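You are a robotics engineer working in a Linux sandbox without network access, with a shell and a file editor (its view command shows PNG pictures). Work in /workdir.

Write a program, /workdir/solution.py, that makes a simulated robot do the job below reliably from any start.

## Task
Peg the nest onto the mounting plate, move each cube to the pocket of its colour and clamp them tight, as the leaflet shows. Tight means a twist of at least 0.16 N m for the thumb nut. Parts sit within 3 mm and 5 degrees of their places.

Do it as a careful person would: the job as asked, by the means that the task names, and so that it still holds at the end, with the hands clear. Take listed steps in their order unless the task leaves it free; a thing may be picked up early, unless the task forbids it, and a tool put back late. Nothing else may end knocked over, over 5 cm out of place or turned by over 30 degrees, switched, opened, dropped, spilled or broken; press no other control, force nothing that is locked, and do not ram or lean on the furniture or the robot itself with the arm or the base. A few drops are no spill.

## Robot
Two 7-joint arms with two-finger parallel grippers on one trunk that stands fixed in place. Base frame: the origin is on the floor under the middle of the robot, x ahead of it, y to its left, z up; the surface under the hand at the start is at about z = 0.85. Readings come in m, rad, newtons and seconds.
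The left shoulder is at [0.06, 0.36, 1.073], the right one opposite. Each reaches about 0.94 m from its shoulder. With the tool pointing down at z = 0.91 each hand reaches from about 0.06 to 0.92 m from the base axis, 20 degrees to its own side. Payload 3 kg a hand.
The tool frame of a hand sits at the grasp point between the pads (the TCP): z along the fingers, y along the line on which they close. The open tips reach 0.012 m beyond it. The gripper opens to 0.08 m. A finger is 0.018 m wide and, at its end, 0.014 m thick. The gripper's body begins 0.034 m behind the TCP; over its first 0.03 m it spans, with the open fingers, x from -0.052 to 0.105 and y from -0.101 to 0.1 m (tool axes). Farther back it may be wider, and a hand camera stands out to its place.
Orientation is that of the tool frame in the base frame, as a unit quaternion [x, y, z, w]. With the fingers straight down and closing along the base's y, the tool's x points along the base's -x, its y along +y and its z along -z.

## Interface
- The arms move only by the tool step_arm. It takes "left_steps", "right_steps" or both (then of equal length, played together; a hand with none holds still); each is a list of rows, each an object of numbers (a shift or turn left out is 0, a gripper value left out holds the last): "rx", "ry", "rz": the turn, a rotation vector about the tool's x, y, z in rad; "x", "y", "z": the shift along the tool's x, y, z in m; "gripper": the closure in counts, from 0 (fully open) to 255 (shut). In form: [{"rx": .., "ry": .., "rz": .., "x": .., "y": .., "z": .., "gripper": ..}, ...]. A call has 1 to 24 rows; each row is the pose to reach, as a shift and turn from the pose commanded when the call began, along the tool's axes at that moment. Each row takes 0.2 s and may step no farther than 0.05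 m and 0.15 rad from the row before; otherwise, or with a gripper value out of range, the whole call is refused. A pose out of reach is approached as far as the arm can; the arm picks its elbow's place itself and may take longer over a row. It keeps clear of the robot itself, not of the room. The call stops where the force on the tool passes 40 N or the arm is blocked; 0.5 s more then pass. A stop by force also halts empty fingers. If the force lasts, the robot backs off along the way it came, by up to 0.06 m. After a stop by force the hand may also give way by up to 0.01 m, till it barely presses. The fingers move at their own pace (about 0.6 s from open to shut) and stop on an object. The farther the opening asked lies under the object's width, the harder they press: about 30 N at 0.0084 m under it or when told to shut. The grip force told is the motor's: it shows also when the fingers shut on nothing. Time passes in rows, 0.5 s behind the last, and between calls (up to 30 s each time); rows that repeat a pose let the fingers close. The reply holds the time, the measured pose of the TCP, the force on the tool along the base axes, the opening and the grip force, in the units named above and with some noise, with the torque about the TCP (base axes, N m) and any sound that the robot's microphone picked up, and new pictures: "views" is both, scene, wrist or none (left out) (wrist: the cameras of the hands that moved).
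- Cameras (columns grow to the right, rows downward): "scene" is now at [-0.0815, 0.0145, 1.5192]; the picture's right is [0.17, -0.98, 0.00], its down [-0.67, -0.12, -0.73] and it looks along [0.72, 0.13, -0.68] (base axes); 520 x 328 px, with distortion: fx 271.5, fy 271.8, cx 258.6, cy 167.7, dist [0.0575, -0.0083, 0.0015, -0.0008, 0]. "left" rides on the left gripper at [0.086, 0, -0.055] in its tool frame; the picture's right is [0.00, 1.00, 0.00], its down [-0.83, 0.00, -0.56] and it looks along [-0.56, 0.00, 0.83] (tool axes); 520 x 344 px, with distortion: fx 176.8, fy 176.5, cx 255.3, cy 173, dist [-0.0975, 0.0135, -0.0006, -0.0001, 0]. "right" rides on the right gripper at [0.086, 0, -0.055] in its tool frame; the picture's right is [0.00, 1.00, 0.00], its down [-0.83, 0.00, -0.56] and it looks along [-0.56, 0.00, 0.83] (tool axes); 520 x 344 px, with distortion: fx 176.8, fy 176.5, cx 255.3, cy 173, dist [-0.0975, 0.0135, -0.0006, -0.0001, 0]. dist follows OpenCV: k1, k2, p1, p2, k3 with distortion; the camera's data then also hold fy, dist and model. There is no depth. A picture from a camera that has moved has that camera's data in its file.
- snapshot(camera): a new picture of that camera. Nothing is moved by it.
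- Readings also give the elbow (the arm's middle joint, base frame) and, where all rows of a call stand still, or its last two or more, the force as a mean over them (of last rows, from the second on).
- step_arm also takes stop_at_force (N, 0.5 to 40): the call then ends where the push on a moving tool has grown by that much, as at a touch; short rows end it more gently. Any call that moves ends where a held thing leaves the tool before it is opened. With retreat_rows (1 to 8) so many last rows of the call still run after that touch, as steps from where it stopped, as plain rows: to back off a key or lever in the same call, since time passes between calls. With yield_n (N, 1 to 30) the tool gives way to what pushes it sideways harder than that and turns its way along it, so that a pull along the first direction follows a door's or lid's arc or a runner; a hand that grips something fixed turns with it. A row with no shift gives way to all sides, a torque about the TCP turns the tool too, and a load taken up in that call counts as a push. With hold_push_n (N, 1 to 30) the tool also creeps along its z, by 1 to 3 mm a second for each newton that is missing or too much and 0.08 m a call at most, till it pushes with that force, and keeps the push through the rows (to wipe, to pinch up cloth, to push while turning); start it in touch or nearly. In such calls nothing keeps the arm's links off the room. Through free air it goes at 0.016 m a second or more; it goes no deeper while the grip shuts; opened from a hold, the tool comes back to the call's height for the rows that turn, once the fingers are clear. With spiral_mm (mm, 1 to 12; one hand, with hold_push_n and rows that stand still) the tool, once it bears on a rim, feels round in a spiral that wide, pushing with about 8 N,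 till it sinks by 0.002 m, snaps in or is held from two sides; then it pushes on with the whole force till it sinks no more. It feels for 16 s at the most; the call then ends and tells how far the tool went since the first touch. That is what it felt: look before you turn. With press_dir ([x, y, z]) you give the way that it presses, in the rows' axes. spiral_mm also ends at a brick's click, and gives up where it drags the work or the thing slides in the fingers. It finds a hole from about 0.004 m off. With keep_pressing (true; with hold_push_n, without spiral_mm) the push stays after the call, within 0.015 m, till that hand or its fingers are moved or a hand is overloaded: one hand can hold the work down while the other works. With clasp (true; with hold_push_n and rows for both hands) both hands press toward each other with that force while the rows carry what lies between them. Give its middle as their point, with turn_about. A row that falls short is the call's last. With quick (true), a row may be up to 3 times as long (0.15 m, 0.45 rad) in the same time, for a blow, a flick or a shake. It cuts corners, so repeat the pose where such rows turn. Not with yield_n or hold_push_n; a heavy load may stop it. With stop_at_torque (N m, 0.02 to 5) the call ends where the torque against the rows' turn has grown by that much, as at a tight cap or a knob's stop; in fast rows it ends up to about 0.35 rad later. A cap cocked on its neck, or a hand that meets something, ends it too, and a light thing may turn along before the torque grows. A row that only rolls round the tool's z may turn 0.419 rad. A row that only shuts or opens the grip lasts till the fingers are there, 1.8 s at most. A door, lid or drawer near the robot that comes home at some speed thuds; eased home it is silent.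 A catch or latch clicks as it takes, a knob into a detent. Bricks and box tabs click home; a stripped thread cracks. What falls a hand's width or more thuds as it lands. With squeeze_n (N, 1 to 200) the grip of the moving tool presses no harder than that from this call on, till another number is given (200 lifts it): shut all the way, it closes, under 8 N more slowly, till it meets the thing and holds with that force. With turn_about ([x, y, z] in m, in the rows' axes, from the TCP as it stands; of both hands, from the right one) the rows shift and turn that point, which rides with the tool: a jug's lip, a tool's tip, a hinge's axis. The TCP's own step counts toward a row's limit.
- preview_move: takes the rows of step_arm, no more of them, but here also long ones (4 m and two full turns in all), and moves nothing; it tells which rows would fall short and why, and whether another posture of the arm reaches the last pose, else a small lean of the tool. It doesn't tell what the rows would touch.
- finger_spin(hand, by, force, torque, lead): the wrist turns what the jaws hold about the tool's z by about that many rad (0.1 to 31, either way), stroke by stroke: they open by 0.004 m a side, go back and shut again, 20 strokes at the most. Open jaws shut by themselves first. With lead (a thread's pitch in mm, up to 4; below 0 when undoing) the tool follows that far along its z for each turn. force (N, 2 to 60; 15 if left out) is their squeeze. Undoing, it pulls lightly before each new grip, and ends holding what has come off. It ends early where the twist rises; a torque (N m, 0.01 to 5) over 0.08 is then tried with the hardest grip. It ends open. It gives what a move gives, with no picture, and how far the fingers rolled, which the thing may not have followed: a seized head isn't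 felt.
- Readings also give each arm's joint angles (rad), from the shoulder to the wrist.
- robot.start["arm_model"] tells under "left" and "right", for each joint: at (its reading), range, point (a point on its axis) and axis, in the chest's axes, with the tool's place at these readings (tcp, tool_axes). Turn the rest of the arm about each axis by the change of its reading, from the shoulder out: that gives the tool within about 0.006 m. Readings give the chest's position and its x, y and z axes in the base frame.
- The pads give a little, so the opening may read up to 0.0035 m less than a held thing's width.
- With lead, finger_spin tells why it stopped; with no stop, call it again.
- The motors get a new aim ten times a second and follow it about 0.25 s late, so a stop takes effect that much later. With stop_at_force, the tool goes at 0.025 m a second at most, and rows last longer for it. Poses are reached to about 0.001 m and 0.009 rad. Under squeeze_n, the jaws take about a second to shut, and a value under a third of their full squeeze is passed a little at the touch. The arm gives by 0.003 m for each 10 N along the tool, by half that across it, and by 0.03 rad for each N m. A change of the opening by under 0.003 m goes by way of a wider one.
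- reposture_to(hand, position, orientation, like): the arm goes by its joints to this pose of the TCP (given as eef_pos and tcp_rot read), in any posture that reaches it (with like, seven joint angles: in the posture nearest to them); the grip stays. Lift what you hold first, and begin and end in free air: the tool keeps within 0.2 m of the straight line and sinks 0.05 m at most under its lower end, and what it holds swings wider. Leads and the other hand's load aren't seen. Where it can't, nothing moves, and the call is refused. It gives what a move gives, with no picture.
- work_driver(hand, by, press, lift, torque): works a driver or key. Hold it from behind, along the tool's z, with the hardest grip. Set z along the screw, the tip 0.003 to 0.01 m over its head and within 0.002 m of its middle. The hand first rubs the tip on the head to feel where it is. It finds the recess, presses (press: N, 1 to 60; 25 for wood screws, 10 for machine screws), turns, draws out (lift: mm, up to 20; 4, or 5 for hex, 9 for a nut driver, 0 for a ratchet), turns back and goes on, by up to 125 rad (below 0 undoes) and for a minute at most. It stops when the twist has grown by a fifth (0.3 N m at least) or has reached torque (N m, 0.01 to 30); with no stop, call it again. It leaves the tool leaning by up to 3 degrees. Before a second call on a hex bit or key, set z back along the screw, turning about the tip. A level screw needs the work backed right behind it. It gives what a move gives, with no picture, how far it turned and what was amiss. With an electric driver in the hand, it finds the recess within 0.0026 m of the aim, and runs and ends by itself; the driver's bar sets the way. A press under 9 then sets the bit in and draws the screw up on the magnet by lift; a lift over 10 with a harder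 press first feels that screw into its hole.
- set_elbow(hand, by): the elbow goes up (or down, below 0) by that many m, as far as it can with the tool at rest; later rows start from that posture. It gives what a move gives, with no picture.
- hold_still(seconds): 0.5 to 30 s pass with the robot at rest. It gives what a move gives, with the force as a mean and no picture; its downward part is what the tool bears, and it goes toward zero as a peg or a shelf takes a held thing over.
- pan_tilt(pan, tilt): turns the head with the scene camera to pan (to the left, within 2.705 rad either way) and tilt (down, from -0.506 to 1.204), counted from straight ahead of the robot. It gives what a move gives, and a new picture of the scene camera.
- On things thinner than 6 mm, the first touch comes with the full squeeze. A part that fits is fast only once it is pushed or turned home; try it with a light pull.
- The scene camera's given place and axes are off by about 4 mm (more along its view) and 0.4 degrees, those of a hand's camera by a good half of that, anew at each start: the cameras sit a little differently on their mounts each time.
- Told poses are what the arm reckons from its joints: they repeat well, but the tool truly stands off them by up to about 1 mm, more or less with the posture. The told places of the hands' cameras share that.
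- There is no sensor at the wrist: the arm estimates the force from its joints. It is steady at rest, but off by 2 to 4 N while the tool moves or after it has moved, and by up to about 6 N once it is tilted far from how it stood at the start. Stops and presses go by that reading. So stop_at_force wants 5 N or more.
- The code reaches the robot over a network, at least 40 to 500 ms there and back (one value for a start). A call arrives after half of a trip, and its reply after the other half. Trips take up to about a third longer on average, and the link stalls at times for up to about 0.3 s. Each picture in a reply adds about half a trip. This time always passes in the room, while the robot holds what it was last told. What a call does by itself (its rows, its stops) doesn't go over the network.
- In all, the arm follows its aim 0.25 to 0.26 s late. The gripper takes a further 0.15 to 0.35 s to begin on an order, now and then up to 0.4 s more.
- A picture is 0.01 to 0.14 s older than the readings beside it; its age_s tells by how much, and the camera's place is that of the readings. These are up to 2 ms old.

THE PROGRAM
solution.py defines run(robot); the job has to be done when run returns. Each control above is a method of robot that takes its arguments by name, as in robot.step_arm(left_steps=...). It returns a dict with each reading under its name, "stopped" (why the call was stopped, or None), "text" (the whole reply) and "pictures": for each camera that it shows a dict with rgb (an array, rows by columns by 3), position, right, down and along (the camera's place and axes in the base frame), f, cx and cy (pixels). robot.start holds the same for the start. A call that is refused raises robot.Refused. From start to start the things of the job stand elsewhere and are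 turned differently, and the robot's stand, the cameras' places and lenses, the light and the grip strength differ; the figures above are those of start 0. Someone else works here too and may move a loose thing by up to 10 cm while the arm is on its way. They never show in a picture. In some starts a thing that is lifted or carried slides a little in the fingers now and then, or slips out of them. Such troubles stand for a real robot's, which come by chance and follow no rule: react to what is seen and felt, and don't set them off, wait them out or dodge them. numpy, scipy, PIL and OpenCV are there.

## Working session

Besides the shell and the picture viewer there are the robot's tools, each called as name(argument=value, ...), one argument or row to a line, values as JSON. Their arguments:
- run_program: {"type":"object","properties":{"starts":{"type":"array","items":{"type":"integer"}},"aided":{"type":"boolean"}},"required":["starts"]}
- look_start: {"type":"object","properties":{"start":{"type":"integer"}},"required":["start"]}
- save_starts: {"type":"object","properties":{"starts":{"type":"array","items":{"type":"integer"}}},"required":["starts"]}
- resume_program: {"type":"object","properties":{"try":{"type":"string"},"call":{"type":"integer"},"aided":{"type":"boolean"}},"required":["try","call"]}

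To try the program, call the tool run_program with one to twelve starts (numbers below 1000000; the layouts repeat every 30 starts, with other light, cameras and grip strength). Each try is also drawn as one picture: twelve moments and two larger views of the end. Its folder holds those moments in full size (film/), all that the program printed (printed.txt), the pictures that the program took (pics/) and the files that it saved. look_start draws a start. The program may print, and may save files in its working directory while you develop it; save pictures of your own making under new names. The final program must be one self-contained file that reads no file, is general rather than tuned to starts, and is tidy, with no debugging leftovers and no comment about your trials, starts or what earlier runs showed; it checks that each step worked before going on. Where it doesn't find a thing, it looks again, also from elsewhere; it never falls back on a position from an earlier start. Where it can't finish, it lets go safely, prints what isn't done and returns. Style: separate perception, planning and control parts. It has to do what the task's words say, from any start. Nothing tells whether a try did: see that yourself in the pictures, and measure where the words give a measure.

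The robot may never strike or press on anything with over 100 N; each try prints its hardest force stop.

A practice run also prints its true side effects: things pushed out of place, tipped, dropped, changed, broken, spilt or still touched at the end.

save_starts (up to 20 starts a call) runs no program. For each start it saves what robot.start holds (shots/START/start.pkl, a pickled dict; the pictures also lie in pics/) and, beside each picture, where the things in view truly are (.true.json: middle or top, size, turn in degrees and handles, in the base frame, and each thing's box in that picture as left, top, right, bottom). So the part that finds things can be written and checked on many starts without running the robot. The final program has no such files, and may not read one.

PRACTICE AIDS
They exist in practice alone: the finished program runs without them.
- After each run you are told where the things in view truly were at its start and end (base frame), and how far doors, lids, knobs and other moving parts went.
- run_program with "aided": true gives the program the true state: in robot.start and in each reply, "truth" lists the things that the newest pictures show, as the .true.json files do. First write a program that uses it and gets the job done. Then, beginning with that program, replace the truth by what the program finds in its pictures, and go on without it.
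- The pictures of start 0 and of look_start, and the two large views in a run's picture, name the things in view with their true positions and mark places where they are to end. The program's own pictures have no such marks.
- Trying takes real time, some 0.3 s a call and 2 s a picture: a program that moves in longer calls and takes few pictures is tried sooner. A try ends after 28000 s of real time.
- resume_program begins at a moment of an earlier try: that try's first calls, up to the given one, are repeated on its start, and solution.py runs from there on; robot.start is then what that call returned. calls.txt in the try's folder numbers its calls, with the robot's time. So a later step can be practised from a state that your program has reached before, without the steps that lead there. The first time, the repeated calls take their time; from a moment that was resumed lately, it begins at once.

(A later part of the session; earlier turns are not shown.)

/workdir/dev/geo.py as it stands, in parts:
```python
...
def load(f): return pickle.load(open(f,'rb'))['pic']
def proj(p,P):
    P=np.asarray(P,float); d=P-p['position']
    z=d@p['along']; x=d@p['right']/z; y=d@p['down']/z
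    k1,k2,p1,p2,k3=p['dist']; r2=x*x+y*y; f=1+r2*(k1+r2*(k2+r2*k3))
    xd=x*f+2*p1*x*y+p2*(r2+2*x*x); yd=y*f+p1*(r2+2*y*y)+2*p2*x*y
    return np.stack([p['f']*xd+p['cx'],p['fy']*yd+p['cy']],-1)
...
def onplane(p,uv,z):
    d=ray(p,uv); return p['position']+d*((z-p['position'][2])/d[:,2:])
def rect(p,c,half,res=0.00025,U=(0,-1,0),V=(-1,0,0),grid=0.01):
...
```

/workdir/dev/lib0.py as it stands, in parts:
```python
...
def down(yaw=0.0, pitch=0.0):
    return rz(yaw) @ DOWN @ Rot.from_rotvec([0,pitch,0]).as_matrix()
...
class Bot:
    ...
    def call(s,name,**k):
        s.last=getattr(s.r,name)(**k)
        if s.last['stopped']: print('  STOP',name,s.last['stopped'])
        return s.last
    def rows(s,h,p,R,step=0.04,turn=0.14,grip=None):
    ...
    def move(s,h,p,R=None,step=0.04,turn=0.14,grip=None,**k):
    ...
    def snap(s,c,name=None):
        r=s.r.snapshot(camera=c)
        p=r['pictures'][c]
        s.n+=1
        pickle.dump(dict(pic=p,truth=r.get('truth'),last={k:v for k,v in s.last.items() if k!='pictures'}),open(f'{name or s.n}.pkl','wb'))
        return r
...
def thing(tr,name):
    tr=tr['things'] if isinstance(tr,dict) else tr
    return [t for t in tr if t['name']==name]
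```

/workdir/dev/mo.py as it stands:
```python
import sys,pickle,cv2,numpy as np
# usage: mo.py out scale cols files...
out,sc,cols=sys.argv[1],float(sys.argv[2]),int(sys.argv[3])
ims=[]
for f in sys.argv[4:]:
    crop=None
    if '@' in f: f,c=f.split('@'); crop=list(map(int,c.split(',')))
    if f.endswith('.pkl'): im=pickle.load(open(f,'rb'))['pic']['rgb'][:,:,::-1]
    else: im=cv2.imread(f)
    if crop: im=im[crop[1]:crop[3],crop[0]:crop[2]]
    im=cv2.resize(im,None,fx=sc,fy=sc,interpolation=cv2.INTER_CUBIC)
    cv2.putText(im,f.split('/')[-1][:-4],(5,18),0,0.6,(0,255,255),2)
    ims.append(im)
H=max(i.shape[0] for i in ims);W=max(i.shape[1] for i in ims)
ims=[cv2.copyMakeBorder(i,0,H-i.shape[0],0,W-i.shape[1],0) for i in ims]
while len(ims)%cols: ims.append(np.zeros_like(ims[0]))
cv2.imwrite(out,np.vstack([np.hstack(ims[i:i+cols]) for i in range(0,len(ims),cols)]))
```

run_program(
  starts=[2],
  aided=true,
)

```text
start 2: the program ran to its end; ended at 98 s after 61 calls; force stops 0; side effects: none; picture: runs/006_start2/film.png
truly, at the start (base frame, m): cube nest middle [0.776, 0.297, 0.906], turned 94.0 degrees; blue cube middle [0.689, -0.191, 0.875], turned -21.0 degrees; white cube middle [0.833, -0.276, 0.875], turned 26.0 degrees; red cube middle [0.924, -0.267, 0.875], turned 120.0 degrees; blue cube middle [0.572, -0.221, 0.875], turned -130.0 degrees; cross clamp middle [0.725, 0.465, 0.864], turned -48.0 degrees; thumb nut middle [0.584, 0.389, 0.858], turned 126.0 degrees; nest kit tray middle [0.71, 0.41, 0.857], turned -90.0 degrees
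truly, at the end (base frame, m): cube nest middle [0.776, 0.297, 0.906], turned 94.0 degrees; blue cube middle [0.689, -0.191, 0.875], turned -21.0 degrees; white cube middle [0.833, -0.276, 0.875], turned 26.0 degrees; red cube middle [0.924, -0.267, 0.875], turned 120.0 degrees; blue cube middle [0.572, -0.221, 0.875], turned -130.0 degrees; cross clamp middle [0.725, 0.465, 0.864], turned -48.0 degrees; thumb nut middle [0.584, 0.389, 0.858], turned 126.0 degrees; nest kit tray middle [0.71, 0.41, 0.857], turned -90.0 degrees
': -90.0, 'tilt': 0, 'foot_top_z': [0.85, 0.864]}], 'pictures': {}}
move left t=41.8 [0.6598 0.1    1.015 ] err [-0.2  0.   0. ] [0.     0.1146 0.    ] F [-1.4, 0.9, 1.0] gap 0.08
move left t=44.6 [0.6485 0.0697 0.9829] err [ 0.2168 -0.1625 -0.56  ] [-0.1892 -0.1294  0.2149] F [0.9, 0.4, 1.5] gap 0.08
move left t=47.3 [0.6658 0.1031 0.979 ] err [-0.0259 -0.8857  0.8315] [ 0.3225 -0.0157 -0.441 ] F [-1.1, -2.0, -0.3] gap 0.08
move left t=50.0 [0.6391 0.1004 0.9665] err [ 0.165  0.4   -0.44 ] [-0.2292  0.     -0.2292] F [-0.1, -0.2, 0.5] gap 0.08
move left t=52.4 [0.6462 0.1001 1.0455] err [-0.2626  0.1     0.4372] [-0.1924 -0.2802  0.2609] F [-1.6, -0.4, -0.2] gap 0.08
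move left t=55.4 [0.6222 0.1317 1.0093] err [-0.1392 -0.0213  1.06  ] [ 0.509   0.0581 -0.2408] F [0.6, -1.2, 0.1] gap 0.08
move left t=58.3 [0.6603 0.1044 0.9777] err [ 0.6024  0.1363 -0.6078] [-0.0931  0.1888  0.525 ] F [-1.0, 0.2, 0.2] gap 0.08
move left t=61.3 [0.6853 0.1275 0.9914] err [ 0.0015 -0.8144 -0.32  ] [ 0.1046  0.0468 -0.318 ] F [-0.7, -0.5, -0.8] gap 0.08
move left t=64.7 [0.66   0.1005 1.0658] err [0.  0.5 0.8] [-0.1294 -0.1891  0.5168] F [0.0, -0.4, -1.3] gap 0.08
move left t=67.5 [0.501  0.352  1.0992] err [ 1.   2.  -0.8] [-0.2292  0.1146 -0.2292] F [0.9, -1.7, 0.3] gap 0.08
move right t=71.1 [0.6598 0.0994 1.015 ] err [-0.2 -0.6  0. ] [-0.1146  0.1146  0.    ] F [-1.6, -1.1, 0.1] gap 0.08
move right t=73.9 [0.6483 0.1298 0.9822] err [ 0.0168 -0.3375 -1.26  ] [ 0.0299 -0.1593 -0.2149] F [-1.3, 0.4, 1.5] gap 0.08
move right t=76.8 [0.6658 0.0963 0.9784] err [-0.0259  0.2857  0.2315] [-0.0725  0.0255  0.4132] F [-0.2, 0.4, -0.9] gap 0.08
move right t=79.6 [0.6387 0.1005 0.9669] err [-0.235  0.5   -0.04 ] [ 0.1146  0.     -0.2292] F [1.7, 0.7, 0.5] gap 0.08
move right t=82.1 [0.6453 0.1    1.0307] err [ -1.1626   0.     -14.3628] [-0.0342 -3.4076 -0.2266] F [0.4, -0.3, -1.9] gap 0.08
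move right t=85.1 [0.6212 0.0682 1.0086] err [-1.1392 -0.0787  0.36  ] [0.0291 0.2545 0.4955] F [0.5, -0.6, 0.2] gap 0.08
move right t=88.1 [0.6589 0.0957 0.9782] err [-0.7976 -0.0363 -0.1078] [ 0.0962  0.0516 -0.264 ] F [-0.5, -0.8, 1.0] gap 0.08
move right t=91.2 [0.6858 0.0717 0.9923] err [0.5015 0.0144 0.58  ] [-0.1046  0.0468  0.1667] F [-0.9, -0.3, 0.5] gap 0.08
move right t=94.5 [0.6604 0.0997 1.0642] err [ 0.4 -0.3 -0.8] [ 0.2239 -0.1244 -0.2629] F [-0.1, -0.1, 1.2] gap 0.08
move right t=98.0 [ 0.5009 -0.3499  1.1019] err [0.9 0.1 1.9] [ 0.1146 -0.3438  0.1146] F [0.2, 2.6, 0.7] gap 0.08
```

```bash
cd /workdir && R=runs/006_start2; head -52 $R/printed.txt | cut -c1-700 | grep -v "^right_\|^chest\|^head"; python3 dev/mo.py tmp/a.png 0.85 4 $R/left?.pkl $R/right?.pkl
```

```text
move right t=1.8 [ 0.4997 -0.3502  1.0996] err [-0.3 -0.2 -0.4] [ 0.2292 -0.1146  0.    ] F [1.8, 0.5, 2.1] gap 0.08
move left t=4.4 [0.6596 0.0995 1.0152] err [-0.4 -0.5  0.2] [0.1146 0.2292 0.    ] F [0.0, -0.2, 1.5] gap 0.08
hold 5.9 [ -0.5   0.  150.1] [0.     0.1146 0.    ] [1.1, 0.4, 1.0] [1.15, 0.38, 0.93]
hold 7.4 [ -0.5   0.  150. ] [0.     0.1146 0.    ] [1.0, 0.4, 0.9] [1.1, 0.39, 0.97]
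hold 8.9 [ -0.5   0.  150. ] [0.     0.1146 0.    ] [1.1, 0.4, 1.0] [1.14, 0.4, 0.96]
zero 10.1 [ -0.5   0.  150. ] [0.     0.1146 0.    ] [0.9, 0.0, 0.8] [0.85, 0.04, 0.86]
zero 11.3 [ -0.5   0.  150. ] [0.     0.1146 0.    ] [0.7, 0.1, 0.9] [0.74, 0.16, 0.7]
x+.3 12.5 [ -0.5   0.  150. ] [0.     0.1146 0.    ] [0.6, 0.1, 0.8] None
x+.3 13.7 [ -0.5   0.  150. ] [0.     0.1146 0.    ] [1.0, -0.2, 1.0] None
x+.3 14.9 [ -0.5   0.  150. ] [0.     0.1146 0.    ] [0.9, -0.2, 0.8] None
x+.3 16.1 [ -1.5   0.  150.2] [0.     0.1146 0.    ] [0.7, 0.1, 1.1] None
x-1 17.8 [ -0.6  -0.1 149.8] [0.     0.1146 0.    ] [0.7, -0.1, 1.2] [0.68, 0.03, 1.05]
x-1 19.4 [  0.4   0.2 150.1] [0.     0.1146 0.    ] [0.7, -0.4, 0.9] [0.62, -0.25, 0.91]
x-1 20.9 [  1.4   0.4 150. ] [0.     0.1146 0.    ] [-0.1, -0.5, 0.5] [0.0, -0.54, 0.63]
y+1 22.5 [  1.4   1.2 150.2] [0.     0.1146 0.    ] [0.4, -1.0, 0.5] [0.25, -0.87, 0.5]
y+1 24.2 [  1.2   2.3 150.3] [0.     0.1146 0.    ] [0.0, -1.2, 0.5] [0.11, -1.23, 0.56]
y+1 25.8 [  1.1   3.1 150.2] [0.     0.1146 0.    ] [0.0, -1.6, 0.3] [-0.01, -1.43, 0.45]
y-60 27.2 [  1.6 -56.8 150.5] [0.1146 0.1146 0.    ] [0.5, -0.5, 1.1] None
y+60 28.6 [  1.5   1.7 149.9] [-0.1146  0.1146 -0.1146] [-1.1, -1.1, 0.1] None
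y-60 30.0 [  1.3 -56.4 150.5] [0.1146 0.1146 0.    ] [-1.2, 1.0, -0.3] None
y+60 31.4 [  1.3   2.5 150.8] [-0.1146  0.1146 -0.1146] [0.4, -1.2, 0.9] None
y-60 s 33.5 [  1.3 -56.8 149.9] [0.     0.1146 0.    ] [-0.1, -1.0, -0.1] [-0.34, -1.31, -0.08]
y+60 s 35.5 [  1.7   3.  150.2] [0.     0.1146 0.    ] [-0.3, -0.9, -0.3] [-0.25, -1.05, -0.28]
y-60 s 37.5 [  1.4 -57.5 150. ] [0.     0.1146 0.    ] [0.6, 0.3, 1.0] [0.75, -0.08, 1.13]
y+60 s 39.5 [  1.5   3.3 150. ] [0.     0.1146 0.    ] [-1.2, -0.3, 0.5] [-0.8, -0.18, 0.38]
time_s: 39.5
left_eef_pos: [0.6615, 0.1033, 1.015]
left_tcp_rot: [0.0, 1.0, 0.0, -0.001]
left_force: [-1.2, -0.3, 0.5]
left_mean force: [-0.8, -0.18, 0.38]
left_torque: [0.1, -0.17, -0.08]
left_finger_gap: 0.08
left_grasp_force: 0.1
left_joint angles: [0.209, 0.377, 0.222, 1.712, -0.091, 1.065, 0.459]
left_elbow: [0.243, 0.3028, 1.337]
left joints allow a turn about the tool's z of: [4.538, -1.745]
left hand would fall short: row 1 (row 1: the arm is stretched; short by 0.252 m and 0.0 rad; no clear posture reaches the last pose from here)
{'stopped': None, 'text': 'every row is in reach', 'every row is in reach': '', 'truth': [{'name': 'cube nest', 'centre': [0.776, 0.297, 0.906], 'size': [0.132, 0.132, 0.101], 'yaw': 94.0, 'tilt': 0, 'foot_top_z': [0.855, 0.956]}, {'name': 'blue cube', 'centre': [0.689, -0.191, 0.875], 'size': [0.05, 0.05, 0.05], 'yaw': -21.0, 'tilt': 0, 'foot_top_z': [0.85, 0.9]}, {'name': 'white cube', 'centre': [0.833, -0.276, 0.875], 'size': [0.05, 0.05, 0.05], 'yaw': 26.0, 'tilt': 0, 'foot_top_z': [0.85, 0.9]}, {'name': 'red cube', 'centre': [0.924, -0.267, 0.875], 'size': [0.05, 0.05, 0.05], 'yaw': 120.0, 'tilt': 0, 'foot_top_z': [0.85, 0.9]}, {'name': 'blue cube', 'centre': [0.572, -0.221, 0.875], 'si
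move left t=41.8 [0.6598 0.1    1.015 ] err [-0.2  0.   0. ] [0.     0.1146 0.    ] F [-1.4, 0.9, 1.0] gap 0.08
move left t=44.6 [0.6485 0.0697 0.9829] err [ 0.2168 -0.1625 -0.56  ] [-0.1892 -0.1294  0.2149] F [0.9, 0.4, 1.5] gap 0.08
```

View /workdir/tmp/a.png

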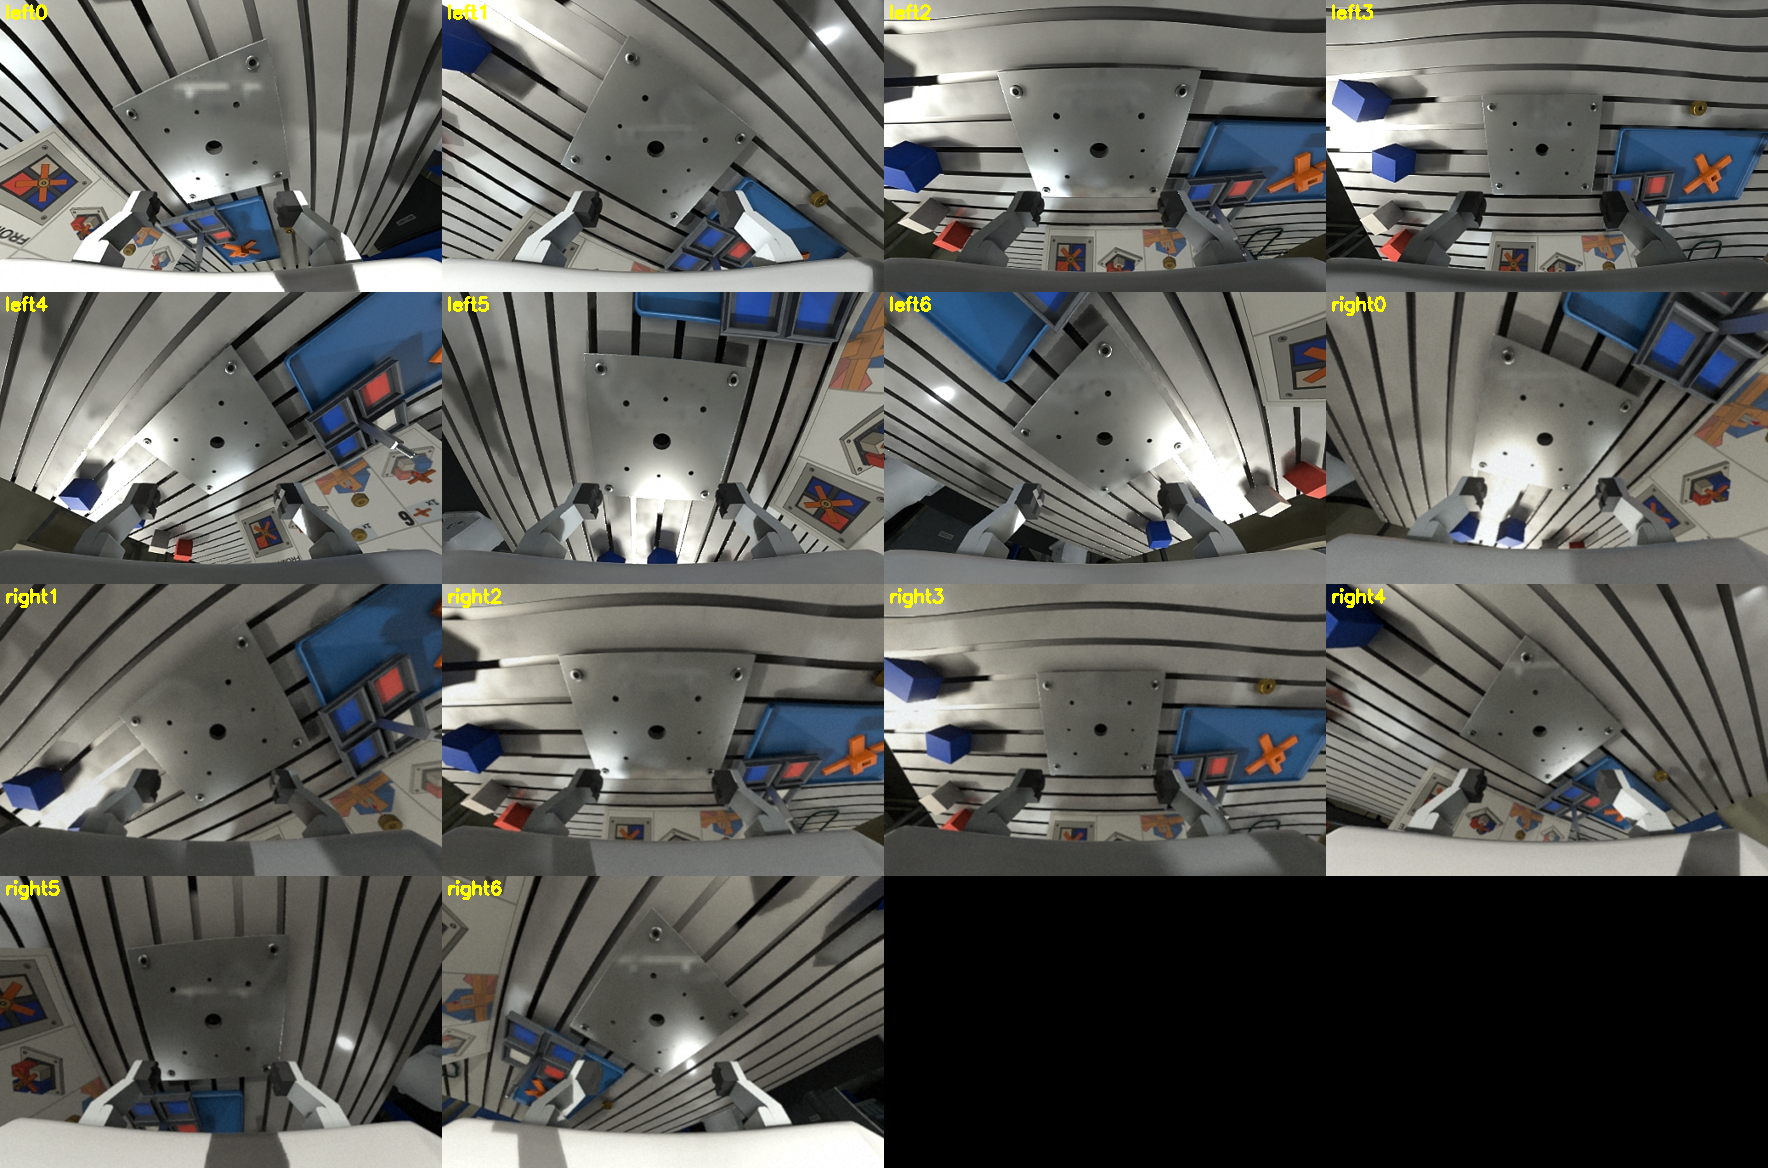

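```bash
cd /workdir && cat > dev/ba.py <<'E'
import sys; sys.path.insert(0,'dev')
from geo import *
from scipy.spatial.transform import Rotation as Rot
from scipy.optimize import least_squares
R='runs/006_start2/'
a,bb=0.0473,0.056
H=np.array([[a,a],[a,-a],[-a,a],[-a,-a],[0,bb],[0,-bb],[0,0]])
RAD=[0.0037]*4+[0.003]*2+[0.0115]
def hole(p,c,r):
    half=r+0.006;res=0.00025
    g=rect(p,c,half,res,U=(1,0,0),V=(0,1,0),grid=0).astype(np.float32).mean(2)
    n=g.shape[0];x=np.linspace(-half,half,n)
    yy,xx=np.meshgrid(x,x,indexing='ij')
    k=int(round((r+0.0015)/res)); xk=np.arange(-k,k+1)*res; t=(np.hypot(*np.meshgrid(xk,xk))>r).astype(np.float32)
    m=cv2.matchTemplate(g,t,cv2.TM_CCOEFF_NORMED); j,i=np.unravel_index(m.argmax(),m.shape)
    c0=np.array([x[i+k],x[j+k]])
    # radial edges
    th=np.linspace(0,2*np.pi,32,endpoint=False); rr=np.linspace(r-0.002,r+0.0025,37)
    for _ in range(2):
        P=np.zeros((32,37,3));P[...,0]=c[0]+c0[0]+np.cos(th)[:,None]*rr;P[...,1]=c[1]+c0[1]+np.sin(th)[:,None]*rr;P[...,2]=c[2]
        uv=proj(p,P).astype(np.float32); s=cv2.remap(p['rgb'].astype(np.float32).mean(2),uv[...,0],uv[...,1],cv2.INTER_CUBIC)
        gr=np.maximum(np.diff(s,axis=1),0)**2; e=(gr*(rr[1:]+rr[:-1])/2).sum(1)/gr.sum(1)
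        A=np.c_[np.cos(th),np.sin(th),np.ones(32)]; sol=np.linalg.lstsq(A,e,rcond=None)[0]; c0=c0+sol[:2]
    return np.r_[c[:2]+c0,c[2]],sol[2],m.max()
def corr(p,x):
    q=dict(p);M=np.c_[p['right'],p['down'],p['along']];u,_,v=np.linalg.svd(M);M=u@v
    q['position']=p['position']+M@x[:3];M=M@Rot.from_rotvec(x[3:6]).as_matrix();q['right'],q['down'],q['along']=M.T;return q
for h in('left','right'):
    obs=[]
    for i in range(7):
        p=load(R+f'{h}{i}.pkl');o=[];rs=[]
        for k in range(7):
            c,r,m=hole(p,np.r_[np.array([0.66,0.1])+H[k],0.865],RAD[k]);o.append(proj(p,c));rs.append(r)
        obs.append((p,np.array(o)))
    print(np.array(rs)*2000)
    def res(x,nh=6):
        a,bb=x[10:12]
        H=np.array([[a,a,0],[a,-a,0],[-a,a,0],[-a,-a,0],[0,bb,0],[0,-bb,0],[0,0,0]])
        P=H@Rot.from_rotvec([0,0,x[9]]).as_matrix().T+x[6:9]
        return np.concatenate([(proj(corr(p,x),P)-o)[:nh].ravel() for p,o in obs]+[x[:3]/0.003*.2,x[3:6]/0.006*.2])
    s=least_squares(res,np.r_[np.zeros(6),0.66,0.1,0.865,0,0.0473,0.056],x_scale=0.001)
    print(h,'t',s.x[:3]*1000,'r',np.degrees(s.x[3:6]),'plate',s.x[6:9]*1000,np.degrees(s.x[9]),s.x[10:]*1000,'rms',np.sqrt((s.fun**2).mean()))
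    for p,o in obs:
        q=corr(p,s.x);w=onplane(q,o,s.x[8]); e=(w[:,:2]-s.x[6:8]-H)*1000
        print('  ',e[:6].mean(0),e[:6].std(0),e[6])
E
python3 dev/ba.py
```

```text
[ 7.3508  7.0572  7.3148  7.1206  5.0951  5.0435 23.4101]
left t [ 0.5209 -0.6826  2.2678] r [-0.091   0.0258  0.1066] plate [665.0474  96.8854 863.906 ] -0.07411276284519784 [46.8266 55.1503] rms 0.0762969498046756
   [-0.0128 -0.0129] [0.4045 0.6839] [-0.0063  0.1352]
   [ 0.0669 -0.002 ] [0.3849 0.7118] [ 0.2131 -0.2279]
   [-0.0188 -0.0055] [0.367  0.5694] [ 0.0538 -0.1449]
   [-0.1237  0.1042] [0.3415 0.6967] [-0.1957 -0.2135]
   [ 0.021  -0.1886] [0.3577 0.5648] [ 0.025  -0.1981]
   [ 0.0319 -0.0189] [0.3949 0.5787] [-0.0344 -0.0574]
   [0.0406 0.036 ] [0.4126 0.6481] [-0.0686  0.0134]
[ 6.8338  6.7696     nan     nan  6.0741  6.2556 22.4952]/workdir/dev/ba.py:22: RuntimeWarning: invalid value encountered in divide
  gr=np.maximum(np.diff(s,axis=1),0)**2; e=(gr*(rr[1:]+rr[:-1])/2).sum(1)/gr.sum(1)
Traceback (most recent call last):
  File "/workdir/dev/ba.py", line 41, in <module>
    s=least_squares(res,np.r_[np.zeros(6),0.66,0.1,0.865,0,0.0473,0.056],x_scale=0.001)
ValueError: Residuals are not finite in the initial point.
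```

```bash
cd /workdir && python3 - <<'E'
import pickle,numpy as np
from scipy.spatial.transform import Rotation as Rot
np.set_printoptions(precision=4, suppress=True, linewidth=160)
for s in range(0,30,4):
    d=pickle.load(open(f'shots/{s}/start.pkl','rb'))
    for h in ('left','right'):
        p=d['pictures'][h];R=Rot.from_quat(d[h+'_tcp_rot']).as_matrix()
        print(s,h,R.T@(p['position']-d[h+'_eef_pos']),R.T@p['along'],p['f'],p['cx'],p['cy'],p['dist'][:2],p['rgb'].shape,d[h+'_eef_pos'])
    p=d['pictures']['scene'];print('   ',p['position'],p['f'],p['rgb'].shape,d['head pan, tilt'],d['chest position'],d['arm_model']['left']['point'][0])
E
cat > dev/e4.py <<'E'
def both(b,pl,pr,Rl=None,Rr=None):
    l,_=b.rows('left',pl,down() if Rl is None else Rl); r,_=b.rows('right',pr,down() if Rr is None else Rr)
    n=max(len(l),len(r))+2
    b.call('step_arm',left_steps=l+[l[-1]]*(n-len(l)),right_steps=r+[r[-1]]*(n-len(r)))
def run(robot):
    b=Bot(robot)
    b.move=lambda h,p,R=None,m=b.move,**k:(m(h,p,R,**k),b.call('step_arm',**{h+'_steps':[{}]}))
    both(b,[0.50,0.42,1.15],[0.50,-0.42,1.15])
    robot.pan_tilt(pan=0.0,tilt=0.7)
    T=[]
    for c,n in (('scene','S'),('left','L1'),('right','R1')): T+=b.snap(c,n)['truth']
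    both(b,[0.64,0.17,1.15],[0.68,-0.30,1.15])
    for c,n in (('left','L2'),('right','R2')): T+=b.snap(c,n)['truth']
    T=list({(t['name'],tuple(t['centre'])):t for t in T}.values())
    b.move('left',[0.55,0.35,1.12],down())
    for i,t in enumerate(t for t in T if t['name'].endswith(' cube')):
        c=np.array(t['centre']); d=c[:2]-[0.06,-0.36]; r=np.linalg.norm(d); az=math.atan2(d[1],d[0])
        r=min(r-0.03,0.77)
        b.move('right',[0.06+r*math.cos(az),-0.36+r*math.sin(az),0.99],down(az)); b.snap('right',f'cube{i}')
    b.move('right',[0.5,-0.42,1.12],down())
    n=thing(T,'cube nest')[0]['centre']
    b.move('left',[n[0]-0.02,n[1],1.02],down()); b.snap('left','nest0')
    b.move('left',[n[0]-0.01,n[1],1.01],down(-0.5)); b.snap('left','nest1')
    c=thing(T,'cross clamp')[0]['centre']
    b.move('left',[c[0],c[1],1.01],down());b.move('left',[c[0]-0.01,c[1],0.97],down()); b.snap('left','clamp0')
    b.move('left',[c[0],c[1],1.01],down())
    c=thing(T,'thumb nut')[0]['centre']
    b.move('left',[c[0]-0.01,c[1],1.0],down()); b.snap('left','nut0')
    b.move('left',[c[0],c[1],0.94],down()); b.snap('left','nut1')
    b.move('left',[c[0]-0.01,c[1],1.0],down())
E
cat dev/lib0.py dev/e4.py > solution.py
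```

```text
0 left [ 0.0849  0.0007 -0.0537] [-0.5626  0.0007  0.8267] 176.8 255.3 173.0 [-0.0975  0.0135] (344, 520, 3) [0.4371, 0.2939, 1.106]
0 right [ 0.0864 -0.0001 -0.0539] [-0.5628  0.0001  0.8266] 176.8 255.3 173.0 [-0.0975  0.0135] (344, 520, 3) [0.6113, -0.1568, 1.0985]
    [-0.0815  0.0145  1.5192] 271.5 (328, 520, 3) [0.175, 0.749] [0.0, -0.0002, 1.0729] [0.06, 0.36, 0.0]
4 left [ 0.0852  0.0014 -0.0536] [-0.5619 -0.0001  0.8272] 176.8 255.3 173.0 [-0.0975  0.0135] (344, 520, 3) [0.5938, 0.2187, 1.1303]
4 right [ 0.0862 -0.0007 -0.0541] [-0.5616  0.0013  0.8274] 176.8 255.3 173.0 [-0.0975  0.0135] (344, 520, 3) [0.5639, -0.1936, 1.1408]
    [-0.0801  0.0075  1.52  ] 227.7 (328, 520, 3) [0.089, 0.74] [-0.0001, -0.0, 1.073] [0.06, 0.36, 0.0]
8 left [ 0.0847 -0.0004 -0.0537] [-0.5618 -0.0006  0.8273] 176.8 255.3 173.0 [-0.0975  0.0135] (344, 520, 3) [0.6543, 0.0676, 1.1923]
8 right [ 0.0854  0.0005 -0.0542] [-0.5617 -0.0009  0.8274] 176.8 255.3 173.0 [-0.0975  0.0135] (344, 520, 3) [0.4654, -0.3188, 1.1804]
    [-0.0799 -0.0066  1.5201] 243.4 (328, 520, 3) [-0.079, 0.738] [-0.0001, -0.0001, 1.0729] [0.06, 0.36, 0.0]
12 left [ 0.0859 -0.0011 -0.0534] [-0.5626  0.0019  0.8266] 176.8 255.3 173.0 [-0.0975  0.0135] (344, 520, 3) [0.4824, 0.1889, 1.1479]
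12 right [ 0.0849  0.0006 -0.0541] [-0.5624  0.0019  0.8269] 176.8 255.3 173.0 [-0.0975  0.0135] (344, 520, 3) [0.3362, -0.6762, 1.1017]
    [-0.0784  0.0031  1.5229] 223.2 (328, 520, 3) [0.037, 0.705] [-0.0, -0.0, 1.0731] [0.06, 0.36, 0.0]
16 left [ 0.0848 -0.0002 -0.0538] [-0.564   0.0012  0.8258] 176.8 255.3 173.0 [-0.0975  0.0135] (344, 520, 3) [0.5036, 0.1715, 1.1533]
16 right [ 0.0856  0.0005 -0.0543] [-0.5635  0.0002  0.8261] 176.8 255.3 173.0 [-0.0975  0.0135] (344, 520, 3) [0.5039, -0.2433, 1.1749]
    [-0.0792  0.0012  1.5211] 208.7 (328, 520, 3) [0.014, 0.726] [-0.0002, -0.0001, 1.0731] [0.06, 0.36, 0.0]
20 left [ 0.0853 -0.0011 -0.0537] [-0.5618  0.0006  0.8273] 176.8 255.3 173.0 [-0.0975  0.0135] (344, 520, 3) [0.5762, 0.2049, 1.1236]
20 right [ 0.0852  0.0004 -0.0538] [-0.5621  0.0001  0.8271] 176.8 255.3 173.0 [-0.0975  0.0135] (344, 520, 3) [0.5082, -0.1609, 1.1842]
    [-0.0806  0.0011  1.5182] 229.6 (328, 520, 3) [0.014, 0.761] [-0.0002, -0.0001, 1.073] [0.06, 0.36, 0.0]
24 left [ 0.0858  0.0008 -0.0538] [-0.5621  0.0008  0.8271] 176.8 255.3 173.0 [-0.0975  0.0135] (344, 520, 3) [0.6054, 0.2019, 1.1524]
24 right [ 0.0859 -0.0007 -0.0542] [-0.5632 -0.0006  0.8263] 176.8 255.3 173.0 [-0.0975  0.0135] (344, 520, 3) [0.5449, -0.1905, 1.1224]
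    [-0.0799  0.0098  1.5208] 193.7 (328, 520, 3) [0.117, 0.73] [0.0, -0.0, 1.0731] [0.06, 0.36, 0.0]
28 left [ 0.085  -0.0004 -0.0536] [-0.5615  0.      0.8274] 176.8 255.3 173.0 [-0.0975  0.0135] (344, 520, 3) [0.4092, 0.0369, 1.1066]
28 right [ 0.0856  0.0004 -0.0543] [-0.5606  0.0006  0.8281] 176.8 255.3 173.0 [-0.0975  0.0135] (344, 520, 3) [0.4613, -0.2636, 1.167]
    [-0.0816 -0.0177  1.52  ] 218.0 (328, 520, 3) [-0.211, 0.738] [0.0001, -0.0, 1.073] [0.06, 0.36, 0.0]
```

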